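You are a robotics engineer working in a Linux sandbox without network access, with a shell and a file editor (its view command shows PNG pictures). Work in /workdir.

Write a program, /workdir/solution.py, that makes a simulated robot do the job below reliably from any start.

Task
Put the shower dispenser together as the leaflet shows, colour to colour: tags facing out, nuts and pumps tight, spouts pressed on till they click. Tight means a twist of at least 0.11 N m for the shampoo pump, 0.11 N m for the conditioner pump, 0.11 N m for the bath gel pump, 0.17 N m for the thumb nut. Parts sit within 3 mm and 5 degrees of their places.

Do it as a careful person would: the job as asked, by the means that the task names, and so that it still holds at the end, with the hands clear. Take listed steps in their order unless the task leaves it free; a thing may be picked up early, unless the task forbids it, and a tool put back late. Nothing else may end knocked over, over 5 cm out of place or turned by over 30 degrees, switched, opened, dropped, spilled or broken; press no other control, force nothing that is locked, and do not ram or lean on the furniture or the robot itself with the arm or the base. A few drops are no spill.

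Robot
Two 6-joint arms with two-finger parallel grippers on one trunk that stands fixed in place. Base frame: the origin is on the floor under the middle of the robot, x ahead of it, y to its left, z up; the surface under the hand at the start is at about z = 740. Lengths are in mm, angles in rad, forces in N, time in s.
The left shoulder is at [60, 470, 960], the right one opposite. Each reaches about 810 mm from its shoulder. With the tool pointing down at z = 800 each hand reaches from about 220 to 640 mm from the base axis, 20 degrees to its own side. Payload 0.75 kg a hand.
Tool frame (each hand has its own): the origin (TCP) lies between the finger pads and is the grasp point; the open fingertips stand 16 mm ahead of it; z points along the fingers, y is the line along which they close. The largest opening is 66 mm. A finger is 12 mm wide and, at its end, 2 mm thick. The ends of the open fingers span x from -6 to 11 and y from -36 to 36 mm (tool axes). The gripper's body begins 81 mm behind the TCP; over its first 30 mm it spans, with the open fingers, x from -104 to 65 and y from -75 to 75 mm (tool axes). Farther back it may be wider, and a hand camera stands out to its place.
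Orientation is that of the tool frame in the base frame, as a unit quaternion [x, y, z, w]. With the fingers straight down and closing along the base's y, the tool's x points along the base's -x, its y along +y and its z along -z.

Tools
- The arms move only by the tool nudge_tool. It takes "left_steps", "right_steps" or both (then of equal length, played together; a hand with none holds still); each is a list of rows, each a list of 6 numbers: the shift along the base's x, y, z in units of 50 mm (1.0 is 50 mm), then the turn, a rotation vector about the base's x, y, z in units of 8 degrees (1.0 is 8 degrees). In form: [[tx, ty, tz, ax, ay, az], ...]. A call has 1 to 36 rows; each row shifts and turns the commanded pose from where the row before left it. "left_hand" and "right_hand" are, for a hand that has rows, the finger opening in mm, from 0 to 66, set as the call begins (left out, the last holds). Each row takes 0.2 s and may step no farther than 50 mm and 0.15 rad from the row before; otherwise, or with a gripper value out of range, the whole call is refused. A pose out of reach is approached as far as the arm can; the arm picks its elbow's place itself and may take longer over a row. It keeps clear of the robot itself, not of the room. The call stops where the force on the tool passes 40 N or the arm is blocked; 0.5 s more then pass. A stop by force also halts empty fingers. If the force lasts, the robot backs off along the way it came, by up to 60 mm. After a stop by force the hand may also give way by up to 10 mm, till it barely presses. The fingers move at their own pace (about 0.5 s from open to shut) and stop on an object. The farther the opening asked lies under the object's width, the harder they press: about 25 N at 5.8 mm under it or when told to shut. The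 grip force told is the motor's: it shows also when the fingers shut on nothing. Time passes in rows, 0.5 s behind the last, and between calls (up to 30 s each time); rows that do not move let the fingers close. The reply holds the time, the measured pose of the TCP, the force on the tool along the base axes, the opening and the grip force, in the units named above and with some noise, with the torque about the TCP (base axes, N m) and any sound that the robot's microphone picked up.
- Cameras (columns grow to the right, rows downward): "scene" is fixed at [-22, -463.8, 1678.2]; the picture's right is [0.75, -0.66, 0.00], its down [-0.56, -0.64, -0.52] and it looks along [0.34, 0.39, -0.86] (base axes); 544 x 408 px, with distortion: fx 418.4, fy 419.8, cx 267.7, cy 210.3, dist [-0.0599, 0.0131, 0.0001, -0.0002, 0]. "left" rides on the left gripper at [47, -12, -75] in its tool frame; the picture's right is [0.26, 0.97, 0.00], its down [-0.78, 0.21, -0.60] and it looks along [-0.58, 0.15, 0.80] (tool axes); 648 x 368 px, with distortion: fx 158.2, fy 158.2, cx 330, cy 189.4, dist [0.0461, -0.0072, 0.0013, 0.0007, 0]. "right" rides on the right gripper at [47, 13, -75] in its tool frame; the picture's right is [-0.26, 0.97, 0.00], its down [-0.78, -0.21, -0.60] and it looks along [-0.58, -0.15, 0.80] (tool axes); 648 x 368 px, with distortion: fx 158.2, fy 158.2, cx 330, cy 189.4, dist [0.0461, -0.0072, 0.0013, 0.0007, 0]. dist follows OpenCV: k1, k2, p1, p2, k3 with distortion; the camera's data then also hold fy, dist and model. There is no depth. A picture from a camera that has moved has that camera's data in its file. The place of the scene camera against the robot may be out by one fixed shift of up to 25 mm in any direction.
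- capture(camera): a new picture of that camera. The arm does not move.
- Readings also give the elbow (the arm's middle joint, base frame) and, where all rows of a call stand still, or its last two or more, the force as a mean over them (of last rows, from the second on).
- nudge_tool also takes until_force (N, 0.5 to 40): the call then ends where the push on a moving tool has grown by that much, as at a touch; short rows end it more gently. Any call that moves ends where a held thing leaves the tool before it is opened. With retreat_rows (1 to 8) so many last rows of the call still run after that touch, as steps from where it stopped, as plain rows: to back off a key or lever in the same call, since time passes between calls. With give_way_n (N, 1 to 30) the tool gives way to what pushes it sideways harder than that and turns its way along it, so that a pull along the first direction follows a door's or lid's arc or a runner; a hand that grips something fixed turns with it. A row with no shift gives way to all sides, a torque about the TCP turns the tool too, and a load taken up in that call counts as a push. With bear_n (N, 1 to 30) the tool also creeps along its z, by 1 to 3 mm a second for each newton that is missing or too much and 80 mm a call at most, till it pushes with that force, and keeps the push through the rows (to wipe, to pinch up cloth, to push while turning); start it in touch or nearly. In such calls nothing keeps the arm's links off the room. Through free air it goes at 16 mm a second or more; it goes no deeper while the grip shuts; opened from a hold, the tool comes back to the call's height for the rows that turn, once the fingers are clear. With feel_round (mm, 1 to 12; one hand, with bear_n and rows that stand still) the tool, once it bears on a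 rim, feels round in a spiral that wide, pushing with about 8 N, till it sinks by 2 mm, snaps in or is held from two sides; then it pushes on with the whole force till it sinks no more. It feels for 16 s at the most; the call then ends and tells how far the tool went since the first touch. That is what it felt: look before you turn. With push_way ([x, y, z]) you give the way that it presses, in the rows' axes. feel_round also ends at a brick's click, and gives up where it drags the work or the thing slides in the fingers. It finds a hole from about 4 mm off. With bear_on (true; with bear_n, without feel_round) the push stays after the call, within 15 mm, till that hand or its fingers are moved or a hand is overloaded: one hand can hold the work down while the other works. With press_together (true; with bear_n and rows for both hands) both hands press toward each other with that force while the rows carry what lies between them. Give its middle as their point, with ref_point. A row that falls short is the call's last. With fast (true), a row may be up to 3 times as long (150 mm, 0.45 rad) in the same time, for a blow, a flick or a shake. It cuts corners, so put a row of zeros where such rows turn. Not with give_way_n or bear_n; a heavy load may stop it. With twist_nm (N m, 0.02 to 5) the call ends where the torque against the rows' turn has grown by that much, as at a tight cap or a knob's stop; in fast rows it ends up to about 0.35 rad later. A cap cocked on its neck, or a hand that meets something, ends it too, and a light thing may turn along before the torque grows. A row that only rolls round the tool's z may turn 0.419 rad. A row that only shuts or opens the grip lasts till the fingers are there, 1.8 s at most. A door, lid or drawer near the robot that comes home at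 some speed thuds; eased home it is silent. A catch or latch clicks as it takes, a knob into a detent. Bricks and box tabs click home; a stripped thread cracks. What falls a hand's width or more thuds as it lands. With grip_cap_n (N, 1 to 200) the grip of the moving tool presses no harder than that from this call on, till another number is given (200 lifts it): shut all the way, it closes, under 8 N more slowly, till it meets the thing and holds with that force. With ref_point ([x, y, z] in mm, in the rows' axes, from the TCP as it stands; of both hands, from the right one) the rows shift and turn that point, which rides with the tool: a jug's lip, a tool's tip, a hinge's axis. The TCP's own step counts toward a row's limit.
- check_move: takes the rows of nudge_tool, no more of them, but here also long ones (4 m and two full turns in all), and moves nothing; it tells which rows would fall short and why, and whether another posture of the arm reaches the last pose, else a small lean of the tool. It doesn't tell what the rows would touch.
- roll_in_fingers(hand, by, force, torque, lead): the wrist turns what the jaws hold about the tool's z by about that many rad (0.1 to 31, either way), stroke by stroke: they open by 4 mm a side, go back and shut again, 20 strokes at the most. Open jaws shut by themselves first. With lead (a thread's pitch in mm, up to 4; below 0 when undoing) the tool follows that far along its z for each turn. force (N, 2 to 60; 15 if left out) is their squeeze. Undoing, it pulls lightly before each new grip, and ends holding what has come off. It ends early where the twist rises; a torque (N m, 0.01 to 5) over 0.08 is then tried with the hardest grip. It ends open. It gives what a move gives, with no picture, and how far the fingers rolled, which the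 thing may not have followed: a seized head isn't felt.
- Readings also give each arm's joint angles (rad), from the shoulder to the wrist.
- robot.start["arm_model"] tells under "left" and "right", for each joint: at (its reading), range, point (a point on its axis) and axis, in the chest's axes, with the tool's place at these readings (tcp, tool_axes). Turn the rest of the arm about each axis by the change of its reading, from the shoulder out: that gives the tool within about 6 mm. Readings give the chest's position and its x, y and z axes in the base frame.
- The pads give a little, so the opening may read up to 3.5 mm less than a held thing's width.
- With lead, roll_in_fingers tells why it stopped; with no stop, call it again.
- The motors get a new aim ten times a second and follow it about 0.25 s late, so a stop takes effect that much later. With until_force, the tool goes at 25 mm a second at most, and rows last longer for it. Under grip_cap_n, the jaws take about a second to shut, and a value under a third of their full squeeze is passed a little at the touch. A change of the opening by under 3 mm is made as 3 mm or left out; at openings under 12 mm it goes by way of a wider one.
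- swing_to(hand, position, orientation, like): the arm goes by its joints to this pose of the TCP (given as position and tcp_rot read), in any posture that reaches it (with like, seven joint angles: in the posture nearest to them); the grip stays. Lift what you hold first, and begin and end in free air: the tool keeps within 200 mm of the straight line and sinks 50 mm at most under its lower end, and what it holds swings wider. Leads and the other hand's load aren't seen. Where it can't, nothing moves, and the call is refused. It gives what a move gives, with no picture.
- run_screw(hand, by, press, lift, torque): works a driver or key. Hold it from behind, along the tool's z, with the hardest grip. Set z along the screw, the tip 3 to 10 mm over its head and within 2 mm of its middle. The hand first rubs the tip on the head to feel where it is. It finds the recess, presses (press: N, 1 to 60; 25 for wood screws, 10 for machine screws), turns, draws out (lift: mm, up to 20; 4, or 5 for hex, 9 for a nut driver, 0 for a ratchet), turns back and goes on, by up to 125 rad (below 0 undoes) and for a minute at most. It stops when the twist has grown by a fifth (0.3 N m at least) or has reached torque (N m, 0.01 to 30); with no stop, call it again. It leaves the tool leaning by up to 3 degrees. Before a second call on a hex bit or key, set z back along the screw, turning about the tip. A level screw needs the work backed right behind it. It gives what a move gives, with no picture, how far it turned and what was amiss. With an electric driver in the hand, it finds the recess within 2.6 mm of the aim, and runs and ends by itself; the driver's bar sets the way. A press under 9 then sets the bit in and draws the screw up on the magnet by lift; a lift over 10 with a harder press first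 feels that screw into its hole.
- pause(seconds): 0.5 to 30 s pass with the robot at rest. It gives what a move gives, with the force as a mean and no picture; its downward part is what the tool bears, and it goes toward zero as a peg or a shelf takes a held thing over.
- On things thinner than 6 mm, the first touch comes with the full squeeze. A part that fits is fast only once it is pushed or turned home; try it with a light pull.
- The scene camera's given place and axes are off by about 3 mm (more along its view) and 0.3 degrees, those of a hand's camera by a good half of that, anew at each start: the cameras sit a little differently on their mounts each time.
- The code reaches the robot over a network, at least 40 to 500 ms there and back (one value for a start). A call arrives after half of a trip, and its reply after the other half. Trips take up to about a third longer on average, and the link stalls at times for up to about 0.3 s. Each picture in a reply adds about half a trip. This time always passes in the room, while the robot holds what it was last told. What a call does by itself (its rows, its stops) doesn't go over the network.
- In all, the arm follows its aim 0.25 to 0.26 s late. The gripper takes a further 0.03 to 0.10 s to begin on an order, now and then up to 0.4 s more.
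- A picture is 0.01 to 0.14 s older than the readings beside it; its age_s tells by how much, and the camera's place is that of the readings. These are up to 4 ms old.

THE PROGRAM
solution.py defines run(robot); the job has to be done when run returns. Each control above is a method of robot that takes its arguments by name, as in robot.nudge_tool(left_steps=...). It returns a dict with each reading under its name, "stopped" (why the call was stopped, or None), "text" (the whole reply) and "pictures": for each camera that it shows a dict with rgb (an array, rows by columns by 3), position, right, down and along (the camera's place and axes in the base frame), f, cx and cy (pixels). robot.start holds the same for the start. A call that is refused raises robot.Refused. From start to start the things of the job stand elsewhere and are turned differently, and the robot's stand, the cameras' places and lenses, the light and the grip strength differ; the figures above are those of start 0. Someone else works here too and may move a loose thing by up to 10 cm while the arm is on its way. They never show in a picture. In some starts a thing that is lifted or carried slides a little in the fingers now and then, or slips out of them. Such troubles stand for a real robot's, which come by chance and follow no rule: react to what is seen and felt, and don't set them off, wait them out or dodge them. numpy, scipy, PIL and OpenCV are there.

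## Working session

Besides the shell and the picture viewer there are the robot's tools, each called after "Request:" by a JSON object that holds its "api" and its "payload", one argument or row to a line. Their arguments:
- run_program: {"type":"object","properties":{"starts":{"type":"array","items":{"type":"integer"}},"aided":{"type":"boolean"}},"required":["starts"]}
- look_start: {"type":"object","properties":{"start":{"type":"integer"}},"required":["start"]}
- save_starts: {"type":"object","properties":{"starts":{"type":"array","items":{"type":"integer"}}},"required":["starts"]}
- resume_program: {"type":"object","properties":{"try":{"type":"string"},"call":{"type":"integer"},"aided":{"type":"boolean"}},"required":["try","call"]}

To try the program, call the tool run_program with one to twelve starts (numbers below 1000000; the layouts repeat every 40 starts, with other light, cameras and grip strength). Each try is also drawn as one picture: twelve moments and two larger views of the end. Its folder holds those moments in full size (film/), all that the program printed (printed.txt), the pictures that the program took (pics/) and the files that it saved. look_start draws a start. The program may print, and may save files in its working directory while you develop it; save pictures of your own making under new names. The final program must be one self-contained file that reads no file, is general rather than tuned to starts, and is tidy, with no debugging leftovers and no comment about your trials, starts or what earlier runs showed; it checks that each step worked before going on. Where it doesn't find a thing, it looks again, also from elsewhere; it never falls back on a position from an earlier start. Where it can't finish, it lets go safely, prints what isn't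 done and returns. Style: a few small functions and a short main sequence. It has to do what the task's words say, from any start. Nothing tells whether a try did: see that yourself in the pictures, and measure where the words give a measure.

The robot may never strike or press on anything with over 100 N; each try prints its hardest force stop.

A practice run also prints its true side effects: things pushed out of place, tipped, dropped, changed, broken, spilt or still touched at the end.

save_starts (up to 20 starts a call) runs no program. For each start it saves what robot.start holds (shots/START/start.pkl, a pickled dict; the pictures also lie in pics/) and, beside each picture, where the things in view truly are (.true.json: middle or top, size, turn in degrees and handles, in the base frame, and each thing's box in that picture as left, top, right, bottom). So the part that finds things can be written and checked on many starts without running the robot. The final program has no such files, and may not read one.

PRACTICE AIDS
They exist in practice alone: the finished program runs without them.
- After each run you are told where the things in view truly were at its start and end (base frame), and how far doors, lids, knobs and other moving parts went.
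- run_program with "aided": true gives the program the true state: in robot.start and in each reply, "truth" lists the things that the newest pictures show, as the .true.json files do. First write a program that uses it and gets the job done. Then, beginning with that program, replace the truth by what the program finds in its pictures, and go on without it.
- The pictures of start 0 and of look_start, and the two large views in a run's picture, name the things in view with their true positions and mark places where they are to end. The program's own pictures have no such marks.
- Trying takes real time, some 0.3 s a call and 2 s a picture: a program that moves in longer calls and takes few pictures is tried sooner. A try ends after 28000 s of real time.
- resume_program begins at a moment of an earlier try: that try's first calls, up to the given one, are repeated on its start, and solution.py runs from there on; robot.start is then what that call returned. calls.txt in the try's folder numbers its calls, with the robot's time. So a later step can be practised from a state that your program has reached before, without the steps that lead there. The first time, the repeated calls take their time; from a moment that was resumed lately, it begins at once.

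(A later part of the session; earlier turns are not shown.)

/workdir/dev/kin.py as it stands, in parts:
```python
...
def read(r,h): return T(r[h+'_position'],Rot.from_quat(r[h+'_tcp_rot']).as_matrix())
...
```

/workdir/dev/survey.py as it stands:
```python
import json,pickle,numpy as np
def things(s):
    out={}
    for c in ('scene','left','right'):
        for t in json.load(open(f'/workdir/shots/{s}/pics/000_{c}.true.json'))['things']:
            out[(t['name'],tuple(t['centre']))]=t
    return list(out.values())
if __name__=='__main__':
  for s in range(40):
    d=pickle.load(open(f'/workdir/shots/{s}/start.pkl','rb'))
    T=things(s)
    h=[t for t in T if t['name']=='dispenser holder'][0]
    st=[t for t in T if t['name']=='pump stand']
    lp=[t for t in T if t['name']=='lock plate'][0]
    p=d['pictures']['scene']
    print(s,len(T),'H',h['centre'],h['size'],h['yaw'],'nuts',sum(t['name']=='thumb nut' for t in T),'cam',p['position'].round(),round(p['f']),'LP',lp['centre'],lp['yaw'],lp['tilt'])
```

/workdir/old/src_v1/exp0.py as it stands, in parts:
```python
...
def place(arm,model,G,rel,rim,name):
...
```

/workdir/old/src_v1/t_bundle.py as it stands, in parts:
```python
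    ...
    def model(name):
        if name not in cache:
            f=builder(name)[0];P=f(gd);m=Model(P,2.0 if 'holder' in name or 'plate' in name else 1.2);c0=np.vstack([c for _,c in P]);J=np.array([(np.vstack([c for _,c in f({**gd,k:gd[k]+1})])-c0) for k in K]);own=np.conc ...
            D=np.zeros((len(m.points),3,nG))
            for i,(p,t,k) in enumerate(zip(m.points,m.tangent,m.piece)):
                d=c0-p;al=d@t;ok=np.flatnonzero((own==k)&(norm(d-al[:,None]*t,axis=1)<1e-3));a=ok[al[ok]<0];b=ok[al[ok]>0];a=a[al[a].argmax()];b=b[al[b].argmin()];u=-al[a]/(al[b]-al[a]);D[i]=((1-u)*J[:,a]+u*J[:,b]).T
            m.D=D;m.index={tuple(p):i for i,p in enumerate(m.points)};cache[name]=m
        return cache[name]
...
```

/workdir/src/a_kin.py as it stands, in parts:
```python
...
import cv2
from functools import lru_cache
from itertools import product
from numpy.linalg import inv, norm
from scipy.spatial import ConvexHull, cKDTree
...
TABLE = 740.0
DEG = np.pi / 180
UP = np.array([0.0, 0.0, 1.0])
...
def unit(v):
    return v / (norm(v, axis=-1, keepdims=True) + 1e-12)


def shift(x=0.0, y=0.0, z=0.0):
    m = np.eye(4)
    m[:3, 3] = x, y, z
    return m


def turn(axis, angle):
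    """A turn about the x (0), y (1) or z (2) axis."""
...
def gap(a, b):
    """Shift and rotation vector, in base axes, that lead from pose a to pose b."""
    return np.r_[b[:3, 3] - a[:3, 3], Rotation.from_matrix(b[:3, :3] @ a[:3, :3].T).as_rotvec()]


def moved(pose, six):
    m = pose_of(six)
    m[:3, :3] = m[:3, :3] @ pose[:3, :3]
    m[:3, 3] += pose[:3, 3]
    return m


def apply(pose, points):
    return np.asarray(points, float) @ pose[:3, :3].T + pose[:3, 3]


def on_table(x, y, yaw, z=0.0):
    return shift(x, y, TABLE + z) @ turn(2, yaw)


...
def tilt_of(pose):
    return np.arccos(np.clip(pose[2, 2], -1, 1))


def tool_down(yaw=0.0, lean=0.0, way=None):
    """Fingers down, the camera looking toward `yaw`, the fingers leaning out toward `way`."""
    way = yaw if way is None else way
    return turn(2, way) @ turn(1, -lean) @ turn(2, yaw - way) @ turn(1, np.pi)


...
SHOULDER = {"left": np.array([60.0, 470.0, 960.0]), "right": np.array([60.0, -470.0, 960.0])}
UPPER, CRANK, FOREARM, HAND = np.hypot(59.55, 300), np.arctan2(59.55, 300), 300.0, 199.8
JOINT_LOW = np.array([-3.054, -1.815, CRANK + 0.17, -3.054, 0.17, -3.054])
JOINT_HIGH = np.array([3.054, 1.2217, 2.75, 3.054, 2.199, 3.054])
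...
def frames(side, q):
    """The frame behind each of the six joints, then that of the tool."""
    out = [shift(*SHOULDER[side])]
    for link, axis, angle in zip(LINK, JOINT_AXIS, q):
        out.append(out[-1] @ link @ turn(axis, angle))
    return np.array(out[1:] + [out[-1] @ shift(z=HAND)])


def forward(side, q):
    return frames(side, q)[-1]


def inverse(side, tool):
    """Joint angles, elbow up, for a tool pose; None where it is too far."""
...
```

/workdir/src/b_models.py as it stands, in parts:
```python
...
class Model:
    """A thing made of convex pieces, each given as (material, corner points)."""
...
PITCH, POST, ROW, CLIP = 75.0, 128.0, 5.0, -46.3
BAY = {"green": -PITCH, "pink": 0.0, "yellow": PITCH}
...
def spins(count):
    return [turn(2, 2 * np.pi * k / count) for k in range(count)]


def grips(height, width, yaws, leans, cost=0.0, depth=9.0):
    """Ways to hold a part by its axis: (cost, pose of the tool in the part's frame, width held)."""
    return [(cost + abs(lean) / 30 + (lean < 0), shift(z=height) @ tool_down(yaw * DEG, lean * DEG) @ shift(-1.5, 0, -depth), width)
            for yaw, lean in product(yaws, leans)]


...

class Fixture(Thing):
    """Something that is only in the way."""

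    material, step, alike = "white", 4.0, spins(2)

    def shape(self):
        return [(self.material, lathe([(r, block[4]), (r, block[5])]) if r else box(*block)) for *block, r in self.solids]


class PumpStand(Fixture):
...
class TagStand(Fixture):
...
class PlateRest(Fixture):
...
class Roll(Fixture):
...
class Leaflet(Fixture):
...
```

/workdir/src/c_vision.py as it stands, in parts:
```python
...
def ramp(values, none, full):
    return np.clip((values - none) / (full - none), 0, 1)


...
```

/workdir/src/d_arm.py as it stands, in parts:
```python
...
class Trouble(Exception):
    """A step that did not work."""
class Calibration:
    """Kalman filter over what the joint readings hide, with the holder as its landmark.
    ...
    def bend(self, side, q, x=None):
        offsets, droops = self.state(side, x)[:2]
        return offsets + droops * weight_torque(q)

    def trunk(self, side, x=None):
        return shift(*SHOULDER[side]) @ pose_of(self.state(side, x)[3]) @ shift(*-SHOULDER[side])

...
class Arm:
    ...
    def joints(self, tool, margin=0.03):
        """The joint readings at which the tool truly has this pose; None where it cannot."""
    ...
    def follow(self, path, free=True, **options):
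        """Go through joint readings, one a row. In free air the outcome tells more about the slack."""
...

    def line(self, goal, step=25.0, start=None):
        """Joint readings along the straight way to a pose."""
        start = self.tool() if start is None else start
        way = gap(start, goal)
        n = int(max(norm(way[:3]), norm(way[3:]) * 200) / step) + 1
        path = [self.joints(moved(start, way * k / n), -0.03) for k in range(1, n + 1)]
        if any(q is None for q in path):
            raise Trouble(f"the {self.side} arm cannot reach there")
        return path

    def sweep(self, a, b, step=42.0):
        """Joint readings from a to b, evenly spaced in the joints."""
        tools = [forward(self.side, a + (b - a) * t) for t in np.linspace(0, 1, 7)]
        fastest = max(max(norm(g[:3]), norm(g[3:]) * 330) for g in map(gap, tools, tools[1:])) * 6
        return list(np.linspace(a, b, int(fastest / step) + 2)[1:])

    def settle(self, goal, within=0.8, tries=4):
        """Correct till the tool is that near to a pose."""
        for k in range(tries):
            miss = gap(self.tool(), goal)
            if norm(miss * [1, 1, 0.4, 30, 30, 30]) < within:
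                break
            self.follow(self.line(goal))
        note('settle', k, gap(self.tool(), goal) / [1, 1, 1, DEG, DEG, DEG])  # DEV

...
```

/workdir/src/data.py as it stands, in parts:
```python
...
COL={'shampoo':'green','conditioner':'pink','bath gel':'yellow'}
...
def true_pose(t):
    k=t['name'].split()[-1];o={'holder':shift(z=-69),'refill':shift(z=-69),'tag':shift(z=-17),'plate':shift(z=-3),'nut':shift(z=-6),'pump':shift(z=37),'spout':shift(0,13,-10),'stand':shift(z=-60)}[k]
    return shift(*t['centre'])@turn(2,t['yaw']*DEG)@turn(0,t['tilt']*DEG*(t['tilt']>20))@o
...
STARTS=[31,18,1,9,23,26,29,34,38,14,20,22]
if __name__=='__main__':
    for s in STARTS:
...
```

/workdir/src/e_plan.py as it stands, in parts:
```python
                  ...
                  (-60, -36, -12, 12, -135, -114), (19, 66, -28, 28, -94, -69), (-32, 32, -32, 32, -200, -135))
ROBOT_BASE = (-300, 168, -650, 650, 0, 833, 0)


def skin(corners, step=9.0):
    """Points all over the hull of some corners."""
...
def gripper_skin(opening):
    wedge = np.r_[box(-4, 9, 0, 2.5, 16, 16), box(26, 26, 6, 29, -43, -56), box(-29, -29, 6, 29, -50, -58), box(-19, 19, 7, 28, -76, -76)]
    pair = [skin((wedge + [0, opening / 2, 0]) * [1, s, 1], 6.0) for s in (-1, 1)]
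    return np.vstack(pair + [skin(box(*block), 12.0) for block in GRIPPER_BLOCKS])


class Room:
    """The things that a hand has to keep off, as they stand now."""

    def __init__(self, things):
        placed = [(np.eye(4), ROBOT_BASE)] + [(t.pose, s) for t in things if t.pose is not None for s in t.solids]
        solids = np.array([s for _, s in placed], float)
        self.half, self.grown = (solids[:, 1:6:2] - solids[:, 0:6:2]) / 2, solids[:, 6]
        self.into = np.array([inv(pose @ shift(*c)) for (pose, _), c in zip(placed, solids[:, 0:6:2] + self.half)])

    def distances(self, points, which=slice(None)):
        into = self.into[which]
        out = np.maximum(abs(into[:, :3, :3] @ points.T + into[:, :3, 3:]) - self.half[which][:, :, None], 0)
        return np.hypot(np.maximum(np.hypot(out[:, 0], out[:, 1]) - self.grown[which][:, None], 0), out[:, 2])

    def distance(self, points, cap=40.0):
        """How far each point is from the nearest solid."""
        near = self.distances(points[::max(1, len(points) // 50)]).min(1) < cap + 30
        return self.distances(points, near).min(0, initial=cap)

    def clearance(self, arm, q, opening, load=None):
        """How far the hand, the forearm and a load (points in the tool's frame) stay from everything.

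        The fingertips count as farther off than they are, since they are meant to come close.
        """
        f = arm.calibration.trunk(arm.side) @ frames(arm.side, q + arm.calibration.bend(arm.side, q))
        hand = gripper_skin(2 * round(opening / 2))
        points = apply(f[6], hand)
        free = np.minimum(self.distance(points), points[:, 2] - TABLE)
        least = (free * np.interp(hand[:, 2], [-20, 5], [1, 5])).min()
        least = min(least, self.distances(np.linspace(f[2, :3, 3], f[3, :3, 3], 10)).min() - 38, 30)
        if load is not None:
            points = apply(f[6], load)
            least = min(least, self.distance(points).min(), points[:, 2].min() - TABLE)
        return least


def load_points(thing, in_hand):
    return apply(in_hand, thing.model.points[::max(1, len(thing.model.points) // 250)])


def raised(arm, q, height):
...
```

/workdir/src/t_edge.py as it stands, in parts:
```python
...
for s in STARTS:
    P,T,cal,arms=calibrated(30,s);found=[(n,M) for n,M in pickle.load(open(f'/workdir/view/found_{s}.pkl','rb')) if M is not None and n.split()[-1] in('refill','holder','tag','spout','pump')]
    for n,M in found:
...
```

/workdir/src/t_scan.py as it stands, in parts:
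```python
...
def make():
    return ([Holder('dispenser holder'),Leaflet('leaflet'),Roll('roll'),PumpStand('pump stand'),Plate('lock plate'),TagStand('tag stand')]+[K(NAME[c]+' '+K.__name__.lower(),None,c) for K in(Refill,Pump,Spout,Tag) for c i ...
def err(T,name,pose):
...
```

```bash
cd /workdir/src; python3 - <<'E'
s=open('b_models.py').read()
i=s.index('def grips(');j=s.index('class Fixture')
new='''def grips(height, width, yaws, leans, cost=0.0, x=0.0, depth=9.0):
    """Ways to hold a part at a point: (cost, pose of the tool in the part's frame, width held)."""
    return [(cost, shift(x, 0, height) @ tool_down(yaw * DEG, lean * DEG) @ shift(-1.5, 0, -depth), width)
            for yaw, lean in product(yaws, range(-leans, leans + 1, 10))]


class Thing:
    """Something on the table.

    solids: upright blocks (x0, x1, y0, y1, z0, z1, r), grown sideways by r, that the hands keep off.
    grips, alike: how it can be held, and which turns leave it the same.
    rests: how it can lie on the table, the usual way first; rock: how far it may be tilted from that.
    place: where it belongs, in the holder's frame; thread, pitch: how far and how fast it screws down to there.
    ledges: the heights above its seat at which it can catch on its way in.
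    """

    solids, grips, alike, rests, rock, step = (), (), spins(1), spins(1), 0.01, 1.2
    ledges, thread, pitch = (), 0.0, 0.0

    def __init__(self, name, place=None, *colour):
        self.name, self.place, self.model = name, place, Model(self.shape(*colour), self.step)
        self.pose, self.last_seen, self.seat, self.done = None, None, None, False

    def top(self, pose):
        return apply(pose, self.model.points)[:, 2].max()


class Holder(Thing):
    shape, step = staticmethod(holder_shape), 2.5
    solids = ([(-145, 145, -55, 55, 0, 8, 0), (-145, 145, 51, 55, 0, 86, 0), (-102, 102, -22, 32, 0, 28, 0)]
              + [(x, x, ROW, ROW, 0, z, r) for x in (-POST, POST) for z, r in ((122, 6.5), (138, 3))]
              + [(x + d - 4.5, x + d + 4.5, CLIP - 6, CLIP + 6, 0, 22, 0) for x in BAY.values() for d in (-24.5, 24.5)])


class Tag(Thing):
    shape = staticmethod(tag_shape)
    solids, ledges, rock = [(-25, 25, -2.5, 2.5, 0, 34, 0)], [14.0], 0.03
    rests = [shift(z=5), shift(), shift(z=2) @ turn(0, -90 * DEG)]
    grips = grips(26, 5, (0, 180), 60) + grips(27, 50, (90, 270), 60, 1) + grips(27, 50, (90, 270), 100, 4, depth=15.5)


class Refill(Thing):
    shape = staticmethod(refill_shape)
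    solids, alike, ledges = [(-14, 14, -14, 14, 0, 110, 9), (0, 0, 0, 0, 0, 138, 12.5)], spins(4), [20.0]
    rests = [shift(), shift(z=22.8) @ turn(1, 90 * DEG)]
    grips = grips(95, 46, range(0, 360, 90), 90) + grips(127, 24, range(0, 360, 15), 60, 2)


class Plate(Thing):
    shape = staticmethod(plate_shape)
    solids, alike, ledges, rests = [(-142, 142, -22, 22, 0, 6, 0)], spins(2), [24.0, 16.5], [shift(z=12), shift()]
    grips = (grips(3, 44, (0, 180), 40) + grips(8.2, 44, (0, 180), 0, 2)
             + [grip for x in (-PITCH / 2, PITCH / 2) for grip in grips(5, 50, (90, 270), 30, 4, x)])


class Nut(Thing):
    shape = staticmethod(nut_shape)
    solids, alike, ledges = [(0, 0, 0, 0, 0, 12, 12.5)], spins(18), [5.0]
    thread, pitch, twists, hold = 6.0, 1.0, (0.13, 0.23), (9, 24)
    grips = grips(9, 24, range(0, 360, 20), 10) + grips(11, 24, range(0, 360, 20), 50, 1)


class Pump(Thing):
    shape = staticmethod(pump_shape)
    solids = [(0, 0, 0, 0, z0, z1, r) for z0, z1, r in ((0, 17, 16.5), (-22, 26, 7), (-110, 36, 3))]
    alike, ledges, rests, rock = spins(24), [116.0, 7.5], [shift(z=16) @ turn(1, 85 * DEG)], 0.08
    thread, pitch, twists, hold = 6.0, 3.0, (0.11, 0.17), (11, 33)
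    grips = grips(8.5, 33, (0, 180), 150) + [grip for z in (-35, -60) for grip in grips(z, 4, (0, 180), 140, 5, depth=12)]


class Spout(Thing):
    shape = staticmethod(spout_shape)
    solids, ledges = [(0, 0, 0, 0, 0, 20, 12.5), (-3.5, 3.5, -38, 0, 10, 19, 0)], [9.0]
    rests = [shift()] + [shift(z=11.7) @ turn(1, way * DEG) @ turn(2, way * DEG / 6) for way in (90, -90)]
    grips = grips(11, 24, (90, 270), 90) + grips(11, 24, (50, 70, 110, 130, 230, 250, 290, 310), 60, 0.7)


'''
open('b_models.py','w').write(s[:i]+new+s[j:])

s=open('e_plan.py').read()
i=s.index('class Room')
s=s[:i].replace("ROBOT_BASE = (-300, 168, -650, 650, 0, 833, 0)\n","""ROBOT_BASE = (-300, 168, -650, 650, 0, 833, 0)
BASE_MARGIN = 11.0
PARKED_HAND = {"left": (120, 390, 390, 600, 1070, 1400, 0), "right": (120, 390, -600, -390, 1070, 1400, 0)}
""")+'''class Room:
    """The things that a hand has to keep off, as they stand now."""

    def __init__(self, things):
        placed = [(np.eye(4), s) for s in (*PARKED_HAND.values(), ROBOT_BASE)]
        placed += [(t.pose, s) for t in things if t.pose is not None for s in t.solids]
        solids = np.array([s for _, s in placed], float)
        self.half, self.grown = (solids[:, 1:6:2] - solids[:, 0:6:2]) / 2, solids[:, 6]
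        self.into = np.array([inv(pose @ shift(*c)) for (pose, _), c in zip(placed, solids[:, 0:6:2] + self.half)])
        self.strains = {}

    def distances(self, points, which):
        into = self.into[which]
        out = np.maximum(abs(into[:, :3, :3] @ points.T + into[:, :3, 3:]) - self.half[which][:, :, None], 0) ** 2
        return np.sqrt(np.maximum(np.sqrt(out[:, 0] + out[:, 1]) - self.grown[which][:, None], 0) ** 2 + out[:, 2])

    def distance(self, points, side="left", cap=40.0):
        """How far each point is from the nearest solid, as far as one arm is concerned."""
        near = self.distances(points[::max(1, len(points) // 50)], slice(None)).min(1) < cap + 30
        near[list(PARKED_HAND).index(side)] = False
        return self.distances(points, near).min(0, initial=cap)

    def clearance(self, arm, q, opening, load=None):
        """How far the hand, the forearm and a load (points in the tool's frame) stay from everything.

        The fingertips count as farther off than they are, since they are meant to come close.
        """
        f = arm.calibration.trunk(arm.side) @ frames(arm.side, q + arm.calibration.bend(arm.side, q))
        hand = gripper_skin(2 * round(opening / 2))
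        points = apply(f[6], hand)
        if points[:, 0].min() < ROBOT_BASE[1] + 50:
            over = np.maximum(apply(forward(arm.side, q), hand)[:, ::2] - ROBOT_BASE[1::4], 0)
            if norm(over, axis=1).min() < BASE_MARGIN:
                return 0.0
        free = np.minimum(self.distance(points, arm.side, 30), points[:, 2] - TABLE)
        least = (free * np.interp(hand[:, 2], [-20, 5], [1, 5])).min()
        least = min(least, self.distance(np.linspace(f[2, :3, 3], f[3, :3, 3], 10), arm.side, 68).min() - 38)
        if load is not None:
            points = apply(f[6], load)
            least = min(least, self.distance(points, arm.side).min(), points[:, 2].min() - TABLE)
        return least

    def strain(self, arm, tool, opening, way):
        """What speaks against coming to a tool pose from `way` off; infinite where it cannot be done."""
        key = (arm.side, opening, (np.r_[tool.ravel(), way].round(2) + 0.0).tobytes())
        if key not in self.strains:
            self.strains[key], path, free = np.inf, [], np.inf
            for offset in (0 * way, way / 2, way, -8 * UP):
                path.append(arm.joints(shift(*offset) @ tool, 0.1))
                if path[-1] is None or abs(path[-1] - path[0]).max() > 1.0:
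                    return np.inf
            for q in path[:3]:
                free = min(free, self.clearance(arm, q, opening))
                if free < 2.5:
                    return np.inf
            _, _, elbow, _, wrist, _ = np.min(path, 0)
            self.strains[key] = (12 / free + 6 * max(0, 0.65 - elbow) + 6 * max(0, 0.6 - wrist)
                                 + 0.15 * abs(path[0][[3, 5]]).sum() + 1.2 * (np.pi - tilt_of(tool)))
        return self.strains[key]


def load_points(thing, pose):
    return apply(pose, thing.model.points[::max(1, len(thing.model.points) // 250)])


def home(arm):
    out = np.sign(SHOULDER[arm.side][1])
    return inverse(arm.side, shift(270, 500 * out, 1090) @ tool_down(0.15 * out))


def ways_out(arm, q):
    """Stops that lead from a pose up into free air, if need be backward first, each with its length."""
    yield 0, []
    for back, height in product((0, 80), (45, 100, 170, 250)):
        tool = forward(arm.side, q)
        tool = shift(*-back * unit(tool[:2, 2]), back / 8) @ tool
        wrist = tool[:3, 3] - tool[:3, 2] * HAND - SHOULDER[arm.side] + height * UP
        inward = min(0, np.sqrt(max(598 ** 2 - wrist[2] ** 2, 150 ** 2)) - norm(wrist[:2])) * unit(wrist[:2])
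        stops = [inverse(arm.side, pose) for pose in [tool] * (back > 0) + [shift(*inward, height) @ tool]]
        if all(stop is not None and abs(stop - q).max() < 1.8 for stop in stops):
            yield height + 3 * back, [np.clip(stop, JOINT_LOW + 0.03, JOINT_HIGH - 0.03) for stop in stops]


def route(room, arm, start, goal, opening, thing=None, in_hand=None):
    """Joint readings, one a row, that lead clear of everything from start to goal; None if none do."""
    load = None if thing is None else load_points(thing, in_hand)
    ends = [(forward(arm.side, q)[:3, 3], room.clearance(arm, q, opening, load)) for q in (start, goal)]
    upright = isinstance(thing, Refill) and max(tilt_of(forward(arm.side, q) @ in_hand) for q in (start, goal)) + 0.25

    @lru_cache(None)
    def leg(a, b, straight):
        rows, since = [], 0.0
        for q in arm.sweep(np.array(a), np.array(b), 10.5, straight) or [None]:
            if q is None or upright and tilt_of(forward(arm.side, q) @ in_hand) > upright:
                return None if straight else leg(a, b, True)
            at, free = forward(arm.side, q)[:3, 3], room.clearance(arm, q, opening, load)
            if free < min(18, *(0.7 * own + 0.06 * norm(at - end) - 1 for end, own in ends)):
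                return None
            since += 10.5
            if since >= min(42, 1.6 * free):
                rows, since = rows + [q], 0.0
        return rows + [np.array(b)] * (since > 0)

    ways = [(up + down + 700 * len(middle), [tuple(q) for q in [start, *out, *middle, *into[::-1], goal]])
            for (up, out), (down, into), middle in product(ways_out(arm, start), ways_out(arm, goal), ([], [home(arm)]))]
    for _, stops in sorted(ways):
        legs = [(a, b, False) for a, b in zip(stops, stops[1:])]
        if all(leg(*ends) is not None for ends in [legs[-1], *legs]):
            return sum((leg(*ends) for ends in legs), [])
    return None


# ---------------------------------------------------------------- choosing hand and grip

Transfer = namedtuple("Transfer", "cost arm grip width way goal")


def gape(width):
    return min(66, width + 16)


def way_up(thing, pose, grip, ledges=()):
    """The rise from a grip that takes the fingers clear of the thing, and the thing clear of its ledges."""
    return UP * max(thing.top(pose) - (pose @ grip)[2, 3] + 45, max(ledges, default=0) + 20)


def ways_to_take(room, arms, thing):
    """The grips that a thing offers where it is, the best first."""
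    pose = shift(z=max(0, TABLE - apply(thing.pose, [(0, 0, 0), *thing.model.points])[:, 2].min())) @ thing.pose
    found = []
    for (cost, grip, width), arm in product(thing.grips, arms):
        tool = pose @ grip
        for way in [way_up(thing, pose, grip)] + [15 * UP - 55 * tool[:3, 2]] * int(tool[2, 2] > -0.95):
            strain = room.strain(arm, tool, gape(width), way)
            if strain < np.inf:
                found.append(Transfer(cost + strain, arm, grip, width, way, None))
                break
    return sorted(found, key=itemgetter(0))


def cheapest(room, thing, takes, goals, ledges=(), count=6):
    """The best few of some grips that can also bring a thing to one of the goals."""
    found = []
    for take in takes:
        if len(found) == count and take.cost + 0.5 > found[-1].cost:
            break
        way = way_up(thing, goals[0], take.grip, ledges)
        found += [take._replace(cost=take.cost + room.strain(take.arm, goal @ take.grip, take.width + 10, way), goal=goal) for goal in goals]
        found = sorted((move for move in found if move.cost < np.inf), key=itemgetter(0))[:count]
    return found


def free_spots(room, thing):
    """Poses on the bare table with room around them, those that both hands reach easily first."""
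    rest = min(thing.rests, key=lambda rest: rest[2, 3])
    yaws = np.arange(0, 2 * np.pi / (len(thing.alike) if rest[2, 2] > 0.9 else 1), np.pi / 4)
    spots = []
    for x, y, yaw in product(range(250, 581, 30), range(-450, 451, 30), yaws):
        pose = on_table(x, y, yaw) @ shift(*-apply(rest, thing.model.centre)[:2]) @ rest
        points = load_points(thing, pose)[::10]
        free = room.distance(np.r_[points, points + 70 * UP], cap=60).min()
        if free > 18:
            spots.append((np.hypot(x - 60, abs(y) + 470) - 3 * free, len(spots), pose))
    return [pose for *_, pose in sorted(spots)]


def set_downs(room, thing, takes, puts=None):
    """Ways to set a thing down on the table, the best first; with `puts`, so that one of those grips can take it again."""
    found = []
    for k, spot in enumerate(free_spots(room, thing) if takes else []):
        for move in cheapest(room, thing, takes[:40], [spot], count=1):
            onward = [0] if puts is None else [put.cost for put in cheapest(room, thing, puts, [spot], count=1)]
            found += [move._replace(cost=move.cost + cost + 3) for cost in onward]
        if k > 60 and len(found) > 15:
            break
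    return sorted(found, key=itemgetter(0))[:6]


def transfers(room, arms, thing, goal):
    """Ways to bring a thing to a goal, or else to a spot where it can be gripped anew, the best first."""
    takes, goals = ways_to_take(room, arms, thing), [goal @ spin for spin in thing.alike]
    found = cheapest(room, thing, takes, goals, thing.ledges)
    if takes and (not found or found[0].cost > 11):
        bare = [Transfer(cost, arm, grip, width, None, None) for (cost, grip, width), arm in product(thing.grips, arms)]
        puts = [put for take in bare for put in cheapest(room, thing, [take], goals, thing.ledges, 1)]
        found += set_downs(room, thing, takes, sorted(puts, key=itemgetter(0))[:60]) if puts else []
    return sorted(found, key=itemgetter(0))


def best_stroke(room, arms, thing, place):
    """The hand, the grip and the range of angles that turn a part on its thread with the least ado."""
    height, width = thing.hold
    angles, best = np.arange(-24, 25) * 15 * DEG, (0,)
    for lean, arm in product(range(0, 61, 6), arms):
        grip = shift(z=height + 2.5 * ramp(lean, 0, 20)) @ tool_down(0, lean * DEG) @ shift(z=-9)
        first, last = None, None
        for angle in angles if best[0] < 6 / (1 + lean / 40) else ():
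            tool = place @ turn(2, angle) @ grip
            q = arm.joints(tool) if room.strain(arm, tool, width + 12, 30 * UP) < 8 else None
            first = angle if q is None or last is None or abs(q - last).max() > 0.6 else first
            last = q
            best = max(best, (min(angle - first, 5.5) / (1 + lean / 40), arm, grip, max(first, angle - 5.5), angle), key=itemgetter(0))
    if best[0] == 0:
        raise Trouble(f"no hand can turn the {thing.name}")
    return best[1:]
'''
open('e_plan.py','w').write(s)

s=open('a_kin.py').read()
s=s.replace("from functools import lru_cache\nfrom itertools import product\n","from collections import namedtuple\nfrom functools import lru_cache\nfrom itertools import product\nfrom operator import itemgetter\n")
open('a_kin.py','w').write(s)

s=open('d_arm.py').read()
i=s.index('    def sweep(');j=s.index('    def settle(')
s=s[:i]+'''    def sweep(self, a, b, step=42.0, straight=False):
        """Joint readings from a to b, evenly spaced in the joints or along the tool's straight way."""
        if straight:
            path = self.line(self.tool(b), step, self.tool(a))
            return path if path and abs(np.diff([a, *path], axis=0)).max() < 0.3 else None
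        tools = [forward(self.side, a + (b - a) * t) for t in np.linspace(0, 1, 7)]
        fastest = max(max(norm(g[:3]), norm(g[3:]) * 330) for g in map(gap, tools, tools[1:])) * 6
        return list(np.linspace(a, b, int(fastest / step) + 2)[1:])

    def go(self, goal, step=25.0, **options):
        path = self.line(goal, step, self.tool())
        if path is None:
            raise Trouble(f"the {self.side} arm cannot reach there")
        self.follow(path, **options)

'''+s[j:]
i=s.index('    def line(');j=s.index('    def sweep(')
s=s[:i]+'''    def line(self, goal, step, start):
        """Joint readings along the straight way between two poses; None where it leaves the reach."""
        way = gap(start, goal)
        n = int(max(norm(way[:3]), norm(way[3:]) * 300) / step) + 1
        path = [self.joints(moved(start, way * k / n), -0.03) for k in range(1, n + 1)]
        return None if any(q is None for q in path) else path

'''+s[j:]
s=s.replace("self.follow(self.line(goal))","self.go(goal)")
open('d_arm.py','w').write(s)
E
cat > t_plan.py <<'E'
from data import *
import survey,time,os
NAME={v:k for k,v in COL.items()}
class PA(Arm):
    def __init__(s,side,cal): s.side=side;s.calibration=cal;s.q=home(s)
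def parts():
    def three(K,y,z): return [K(NAME[c]+' '+K.__name__.lower(),shift(x,y,z),c) for c,x in BAY.items()]
    return [three(Tag,CLIP,8),three(Refill,ROW,8),[Plate('lock plate',shift(0,ROW,121.5))],[Nut('thumb nut',shift(x,ROW,127.5)) for x in(-POST,POST)],three(Pump,ROW,132),three(Spout,ROW,158)]
def layout(s):
    T=survey.things(s);steps=parts();P=sum(steps,[]);H=Holder('dispenser holder');th=[H,*P,PlateRest('rest'),TagStand('tag stand'),PumpStand('pump stand'),Leaflet('leaflet'),Roll('roll')]
    f=f'/workdir/view/found_{s}.pkl';F=pickle.load(open(f,'rb')) if os.path.exists(f) else []
    for t in th:
        c=[x for x in T if x['name']==t.name];g=[x for x in F if x[0]==t.name and x[1] is not None]
        if g and (isinstance(t,(Pump,Fixture)) or not c): t.pose=g[0][1]
        elif c:
            t.pose=true_pose(c[0]);T.remove(c[0])
            if isinstance(t,Pump): t.pose=shift(*c[0]['centre'])@turn(2,(c[0]['yaw']-90)*DEG)@turn(1,c[0]['tilt']*DEG)@shift(z=37)
    th[-5].pose=P[6].pose@shift(z=-12)
    return H,steps,th
if __name__=='__main__':
  for s in map(int,sys.argv[1:]):
    H,steps,th=layout(s);cal=Calibration();arms=[PA(x,cal) for x in SHOULDER];out=[];t0=time.time()
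    for step in steps:
        side=SHOULDER['left' if isinstance(step[0],(Tag,Refill,Plate)) else 'right']
        for p in sorted(step,key=lambda p:-norm((H.pose@p.place)[:3,3]-side)):
            G=H.pose@p.place@shift(z=p.thread);o=type(p).__name__[:2]
            for k in range(3):
                if p.pose is None: o+='?';break
                room=Room([t for t in th if t is not p]);ms=transfers(room,arms,p,G);m=None
                for c in ms:
                    a=c.arm;q1=a.joints(shift(*c.way)@p.pose@c.grip);direct=norm((c.goal-G)[:3,3])<1;q2=a.joints(shift(*way_up(p,c.goal,c.grip,p.ledges*int(direct)))@c.goal@c.grip)
                    if route(Room(th),a,a.q,q1,gape(c.width)) and route(room,a,q1,q2,c.width,p,inv(c.grip)): m=c;break
                    o+='r'
                if m is None: o+='!FAIL';break
                o+=f"{a.side[0].upper()}{m.cost:.0f}({180-tilt_of(p.pose@m.grip)/DEG:.0f},{180-tilt_of(m.goal@m.grip)/DEG:.0f})".replace('(0,0)','');a.q=q2;p.pose=m.goal
                if direct: break
                o+=f'>{m.goal[0,3]:.0f},{m.goal[1,3]:.0f}>'
            p.pose=H.pose@p.place
            if p.thread:
                try: a,g,lo,hi=best_stroke(Room([t for t in th if t is not p]),arms,p,p.pose);o+=f'[{a.side[0]}{180-tilt_of(g)/DEG:.0f}:{hi-lo:.1f}]'
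                except Trouble: o+='[FAIL]'
            out.append(o)
    print(s,*out,round(time.time()-t0),flush=True)
E
export OMP_NUM_THREADS=1 OPENBLAS_NUM_THREADS=1; timeout 550 python3 t_plan.py 0 22 & timeout 550 python3 t_plan.py 1 23; wait
```

```text
0 TaL3(30,30) TaL2(10,10) TaL2 ReL3(30,30) ReL1(10,10) ReL1 PlL2(10,10) Nu?[r0:5.5] NuR3[l0:5.5] PuR18(37,35)>310,-264>R4(35,50)[r0:5.5] PuR10(7,5)>284,-124>L3(15,70)[l0:5.5] PuR13(7,5)>310,-144>L3(25,60)[r0:5.5] SpR3(20,20) SpR3 SpR4(20,20) 11
1 TaL6>280,-30>R1 TaL3(30,30) TaL4(10,10) ReL3(40,40) ReL2(20,20) ReL2(20,20) Pl!FAIL Nurrrrrr!FAIL[l0:5.5] Nurrrrrr!FAIL[r0:5.5] Purrrrrr!FAIL[l0:5.5] PuR16(5,15)>280,126>L4(5,80)[r0:5.5] Purrrrrr!FAIL[r0:5.5] SpR7(10,10)>259,-21>L2(10,10) SpR3(20,20) SpR4(20,20) 16
22 TaL2 TaL3(10,10) TaL2(10,10) ReL1 ReL1(10,10) ReL1 Pl!FAIL NuR16(30,30)>490,30>L3(10,10)[l0:5.5] NuR2[l0:5.5] PuL14(6,5)>490,156>L4(35,50)[l0:5.5] Pur!FAIL[l0:5.5] PuR4(27,60)[l0:5.5] SpR8(50,50) SpR7(10,10)>280,-107>L2(10,10) SpR5(20,20) 12
23 TaL9(10,10)>370,-60>R4(10,10) TaL9 TaL3 ReL2(20,20) ReL1(10,10) ReL1 Pl!FAIL NuR4(10,10)[l0:5.5] NuR2[r0:5.5] PuL4(14,70)[l0:5.5] PuL16(37,35)>430,54>R3(35,50)[l0:5.5] PuR14(9,5)>456,56>L4(25,60)[r0:5.5] SpR2(10,10) SpR3(10,10) SpR2 10
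```

```bash
cd /workdir/src; export OMP_NUM_THREADS=1 OPENBLAS_NUM_THREADS=1; python3 - <<'E'
from t_plan import *
for s in (22,1,23):
    H,steps,th=layout(s);cal=Calibration();arms=[PA(x,cal) for x in SHOULDER];p=steps[2][0]
    for x in steps[0]+steps[1]: x.pose=H.pose@x.place
    room=Room([t for t in th if t is not p]);tk=ways_to_take(room,arms,p)
    print(s,p.pose[:3,3],[(round(t.cost),t.width,round(180-tilt_of(t.grip)/DEG)) for t in tk]);sp=free_spots(room,p);print(len(sp))
    for c,g,w in p.grips[18:20]: print(room.strain(arms[0],H.pose@p.place@g,54,44*UP),room.strain(arms[0],sp[0]@g,54,44*UP))
H,steps,th=layout(1);a=arms[1];p=steps[3][0];print([(t.name,None if t.pose is None else t.pose[:3,3].round()) for t in th[8:13]+th[-4:]])
print(Room(th).clearance(a,a.q,40))
E
```

```text
22 [200. 290. 752.] [(5, 50, 30), (5, 50, 20), (5, 50, 20), (5, 50, 20), (6, 50, 30), (6, 50, 30), (6, 50, 10)]
137
0.627750827808943 inf
0.900563053522605 inf
1 [206. 250. 752.] [(5, 50, 20), (5, 50, 30), (5, 50, 30), (5, 50, 20), (5, 50, 20), (5, 50, 20), (6, 50, 30), (6, 50, 30), (6, 50, 10), (6, 50, 10)]
172
inf inf
inf inf
23 [231. 334. 752.] [(5, 50, 20), (5, 50, 20), (5, 50, 10), (5, 50, 30), (5, 50, 30), (5, 50, 20)]
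97
0.586975605519563 2.1200405311553694
0.9416137797404753 2.350395286513421
[('thumb nut', array([ 211., -296.,  740.])), ('thumb nut', array([ 310., -415.,  740.])), ('shampoo pump', array([ 328., -292.,  757.])), ('conditioner pump', array([ 198., -301.,  757.])), ('bath gel pump', array([ 239., -182.,  756.])), ('tag stand', array([334., 304., 741.])), ('pump stand', array([ 418., -299.,  741.])), ('leaflet', array([611.,  -3., 743.])), ('roll', array([ 730., -560.,  741.]))]
30.0
```

```bash
cd /workdir/src; export OMP_NUM_THREADS=1 OPENBLAS_NUM_THREADS=1; python3 - <<'E'
s=open('b_models.py').read()
i=s.index('def grips(');j=s.index('class Thing')
s=s[:i]+'''def grip_at(height, yaw, lean, x=0.0, depth=9.0, low=False):
    """The tool's pose for holding a point of a part; on a low part it rises as the leaning fingertips dip."""
    dip = low * (7 * np.cos(lean * DEG) + 7.5 * abs(np.sin(lean * DEG)) - 7)
    return shift(x, 0, height + dip) @ tool_down(yaw * DEG, lean * DEG) @ shift(-1.5, 0, -depth)


def grips(height, width, yaws, leans, cost=0.0, **more):
    """Ways to hold a part: (cost, pose of the tool in the part's frame, width held)."""
    return [(cost, grip_at(height, yaw, lean, **more), width) for yaw, lean in product(yaws, range(-leans, leans + 1, 10))]


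'''+s[j:]
s=s.replace('''grips(8.2, 44, (0, 180), 0, 2)
             + [grip for x in (-PITCH / 2, PITCH / 2) for grip in grips(5, 50, (90, 270), 30, 4, x)])''','''grips(8.1, 44, (0, 180), 30, 2, low=True)
             + [grip for x in (-PITCH / 2, PITCH / 2) for grip in grips(4.5, 50, (90, 270), 30, 4, x=x, low=True)])''')
s=s.replace("grips(9, 24, range(0, 360, 20), 10) + grips(11, 24, range(0, 360, 20), 50, 1)","grips(9, 24, range(0, 360, 20), 50, low=True)")
open('b_models.py','w').write(s)
s=open('e_plan.py').read()
s=s.replace("pose = on_table(x, y, yaw) @ shift(*-apply","pose = on_table(x, y, yaw, SET_DOWN) @ shift(*-apply")
s=s.replace('''Transfer = namedtuple("Transfer", "cost arm grip width way goal")
''','''Transfer = namedtuple("Transfer", "cost arm grip width way goal")
SET_DOWN = 4.0
''').replace('"""Poses on the bare table','"""Poses just above the bare table')
s=s.replace("grip = shift(z=height + 2.5 * ramp(lean, 0, 20)) @ tool_down(0, lean * DEG) @ shift(z=-9)","grip = grip_at(height, 0, lean, low=True) @ shift(1.5)")
open('e_plan.py','w').write(s)
E
python3 - <<'E'
from t_plan import *
H,steps,th=layout(1);cal=Calibration();arms=[PA(x,cal) for x in SHOULDER]
for x in steps[0]+steps[1]+steps[2]: x.pose=H.pose@x.place
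p=steps[3][1];room=Room([t for t in th if t is not p]);G=H.pose@p.place@shift(z=6);c=transfers(room,arms,p,G)[0];a=c.arm
q1=a.joints(shift(*c.way)@p.pose@c.grip);q2=a.joints(shift(*way_up(p,c.goal,c.grip))@c.goal@c.grip)
print(c.cost,a.side,c.goal[:3,3],a.q,q1,q2,route(Room(th),a,a.q,q1,40) is None,route(room,a,q1,q2,24,p,inv(c.grip)) is None)
for w,st in ways_out(a,q1): print(w,[round(Room(th).clearance(a,q,40)) for q in a.sweep(q1,st[0],10)] if st else '',[round(Room(th).clearance(a,q,40)) for q in a.sweep((st or [q1])[-1],q2,30)])
E
```

```text
3.1264568179097694 right [401.77  75.89 873.5 ] [-0.14 -0.48  1.93 -0.    1.69  0.01] [-0.13  0.31  2.3   0.54  0.93  0.55] [0.91 0.81 0.82 0.36 1.11 2.37] False False
0  [15, 1, 0, 0, 0, 0, 0, 0, 0, 0, 0, 3, 10, 17, 20, 21, 21, 25, 20, 30, 30, 30, 30]
45 [29, 30, 30, 30, 30] [30, 13, 0, 0, 0, 0, 0, 0, 0, 0, 19, 29, 30, 30, 30, 30, 30, 30, 30, 30, 30, 30, 30]
100 [29, 30, 30, 30, 30, 30, 30, 30, 30, 30, 30] [30, 30, 30, 30, 30, 30, 30, 30, 30, 30, 30, 30, 30, 30, 30, 30, 30, 30, 30, 30, 30, 30]
170 [28, 30, 30, 30, 30, 30, 30, 30, 30, 30, 30, 30, 30, 30, 30, 30, 30, 30] [30, 30, 30, 30, 30, 30, 30, 30, 30, 30, 30, 30, 30, 30, 30, 30, 30, 30, 30, 30, 30, 30, 30]
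250 [28, 30, 30, 30, 30, 30, 30, 30, 30, 30, 30, 30, 30, 30, 30, 30, 30, 30, 30, 30, 30, 30, 30, 30, 30, 30, 30, 30] [30, 30, 30, 30, 30, 30, 30, 30, 30, 30, 30, 30, 30, 30, 30, 30, 30, 30, 30, 30, 30, 30, 30]
285 [29, 30, 30, 30, 30, 30, 30, 30, 30] [30, 30, 30, 30, 30, 30, 29, 0, 23, 28, 30, 30, 30, 30, 30, 30, 30, 30, 30, 30, 30, 30, 30, 30, 30, 30]
340 [29, 30, 30, 30, 30, 30, 30, 30, 30] [30, 30, 30, 30, 30, 30, 30, 30, 30, 30, 30, 30, 30, 30, 30, 30, 30, 30, 30, 30, 30, 30, 30, 30, 30, 30]
410 [29, 30, 30, 30, 30, 30, 30, 30, 30] [30, 30, 30, 30, 30, 30, 30, 30, 30, 30, 30, 30, 30, 30, 30, 30, 30, 30, 30, 30, 30, 30, 30, 30, 30, 30]
490 [29, 30, 30, 30, 30, 30, 30, 30, 30] [30, 30, 30, 30, 30, 30, 30, 30, 30, 30, 30, 30, 30, 30, 30, 30, 30, 30, 30, 30, 30, 30, 30, 30, 30, 30]
```

```bash
cd /workdir/src; export OMP_NUM_THREADS=1 OPENBLAS_NUM_THREADS=1; python3 - <<'E'
s=open('t_plan.py').read()
s=s.replace("""if route(Room(th),a,a.q,q1,gape(c.width)) and route(room,a,q1,q2,c.width,p,inv(c.grip)): m=c;break
                    o+='r'""","""if not route(Room(th),a,a.q,q1,gape(c.width)): o+='a'
                    elif not route(room,a,q1,q2,c.width,p,inv(c.grip)): o+='b'
                    else: m=c;break""")
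s=s.replace("""({180-tilt_of(p.pose@m.grip)/DEG:.0f},{180-tilt_of(m.goal@m.grip)/DEG:.0f})".replace('(0,0)','')""",'"').replace("o+=f'>{m.goal[0,3]:.0f},{m.goal[1,3]:.0f}>'","o+='>'").replace("o+=f'[{a.side[0]}{180-tilt_of(g)/DEG:.0f}:{hi-lo:.1f}]'","o+=f'[{180-tilt_of(g)/DEG:.0f}:{hi-lo:.1f}]'.replace('[0:5.5]','')").replace("out.append(o)","out+=[o]*(len(o)>4)")
open('t_plan.py','w').write(s)
E
timeout 550 python3 t_plan.py $(seq 0 2 39) > /tmp/p0 2>&1 & timeout 550 python3 t_plan.py $(seq 1 2 39) > /tmp/p1 2>&1; wait; cat /tmp/p0 /tmp/p1 | sort -n
```

```text
0 PuR19>R4 PuR10>L3 PuR13>L3 12
1 TaL6>R1 PlL14>L4 Nuaaaaaa!FAIL Nuaaaaaa!FAIL Puaaaaaa!FAIL PuR14>L3 Pubbbbbb!FAIL SpR7>L2 19
2 PlL13>L3 PuR9>L4 10
3 RebR4 PuR9>L4 9
4 NuR6>L1 Pu!FAIL PuR16>L3 PuR4[12:2.4] SpR5>L1 10
5 Pu!FAIL Pu!FAIL 4
6 TaL6>R1 RebL6 NuaaaR4 PuR3[30:2.4] PuR3[30:2.4] 7
7 Pu!FAIL 5
8 Pu!FAIL Pu!FAIL 5
9 TaL6>R2 TaL7>R3 Ta!FAIL PlL11>aa!FAIL NuL3[36:2.1] Nuaaaaaa!FAIL Puaaaaaa!FAIL[30:1.8] Puaaaaaa!FAIL[30:1.6] Pu!FAIL[6:2.6] Spaaaaaa!FAIL Spaaaaaa!FAIL 18
10 NuR10>L1 Pu!FAIL Pu!FAIL 6
11 NuR6>L1 Nu!FAIL[6:2.1] Pu!FAIL Pu!FAIL PuR3[12:2.4] 7
12 TaL8>R2 RebL3 NuR5[36:1.3] PuR3[30:1.8] PuR13>R4[24:2.6] 10
13 Nu!FAIL[36:0.8] Pu!FAIL[30:1.6] PuR5[6:2.4] Pu!FAIL 4
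14 Pubbbbbb!FAIL Pu!FAIL Sp!FAIL 9
15 Nu!FAIL Nu?[6:2.6] PuR8>L3 Pu!FAIL SpR6>L1 10
16 NuR3[36:1.6] PuR7>L3[6:2.6] PuR8>R3[30:1.8] PuR3[42:1.3] SpR6>L2 SpL7>R3 11
17 TaL8>R1 TaL7>R1 RebbbbL3 Plaaaaaa!FAIL Nuaaaaaa!FAIL[6:2.1] Nuaaaaaa!FAIL Puaaaaaa!FAIL[12:2.4] Pu!FAIL Puaaaaa!FAIL Spaaa!FAIL Spaaaaaa!FAIL Sp!FAIL 14
18 PlL13>L3 NuL3[18:1.8] Pu!FAIL Pu!FAIL[36:2.4] SpR7>L1 7
19 TaL7>R3 NuR6>L1[6:2.9] NuR2[30:2.1] PuL4[30:2.1] PuR3[36:1.3] PuR4[36:1.6] 8
20 Pu!FAIL PuR14>R3 8
21 PuR17>R4 7
22 PlL13>L3 NuR11>L3 PuL14>L4 Pub!FAIL SpR7>L2 13
23 TaL9>R4 PlL13>L3 PuL16>R3 PuR14>L4 13
24 TaL6>R1 Nuaaaaaa!FAIL Nuaaaaaa!FAIL Puaaaaaa!FAIL Pu!FAIL Puaaaaaa!FAIL Spaaaaaa!FAIL Spaaaaaa!FAIL 15
25 TaL6>R1 Nuaaaaaa!FAIL Nuaaaaaa!FAIL[12:2.4] Puaa!FAIL[24:2.4] Puaaaaaa!FAIL[36:1.6] Puaaaaaa!FAIL[24:1.8] Spaaaaaa!FAIL Spaaa!FAIL Sp!FAIL 14
26 Ta!FAIL TaL7>L2 NuL4[36:0.5] PuR8>L4[36:1.6] PuR3[18:2.4] PuR14>R3 SpR8>L3 SpR5>L1 13
27 RebL3 NuL4[36:0.8] PuR3[30:1.6] PuR4[6:2.4] 6
28 PuR15>R3 6
29 TaL5>R1 TaL6>R2 TaL10>R5 ReL7>R3 ReL9>R4 RebL6 Pl!FAIL NuL5[42:1.3] NuR2[24:2.4] PuR4[42:0.8] PuR6[36:1.3] PuR4[30:2.1] 12
30 PlL11>R4 NuR6[36:2.1] PuR7[30:1.8] PuR3[30:2.4] SpR7>L3 9
31 TaL8>R3 TaL6>R1 TaL6>R1 NuR6[FAIL] PuR6[36:1.3] Pu!FAIL[30:1.8] PuR4[6:2.6] 9
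32 NuR4[36:0.8] PuR3[36:1.3] PuR5[30:2.1] 5
33 NuR2[12:2.4] PuR11>L3 Pu!FAIL SpR6>L1 SpR5>L1 9
34 PlL9>R3 NuR4[36:0.8] PuR13>L4[30:1.8] Pubbbbbb!FAIL Pubbbbbb!FAIL SpR10>R3 16
35 Ta!FAIL NuR2[24:2.4] PuR4[18:2.4] PuR4[18:2.6] 5
36 PlL11>L4 SpR10>L1 SpR6>R2 9
37 PuR4[6:2.6] Pu!FAIL[6:2.4] 5
38 PuR3[18:2.4] Pubbbbbb!FAIL Sp!FAIL Sp!FAIL 8
39 PuR9>R3 SpR8>L2 Spaaaaaa!FAIL SpaaaaR4 13
```

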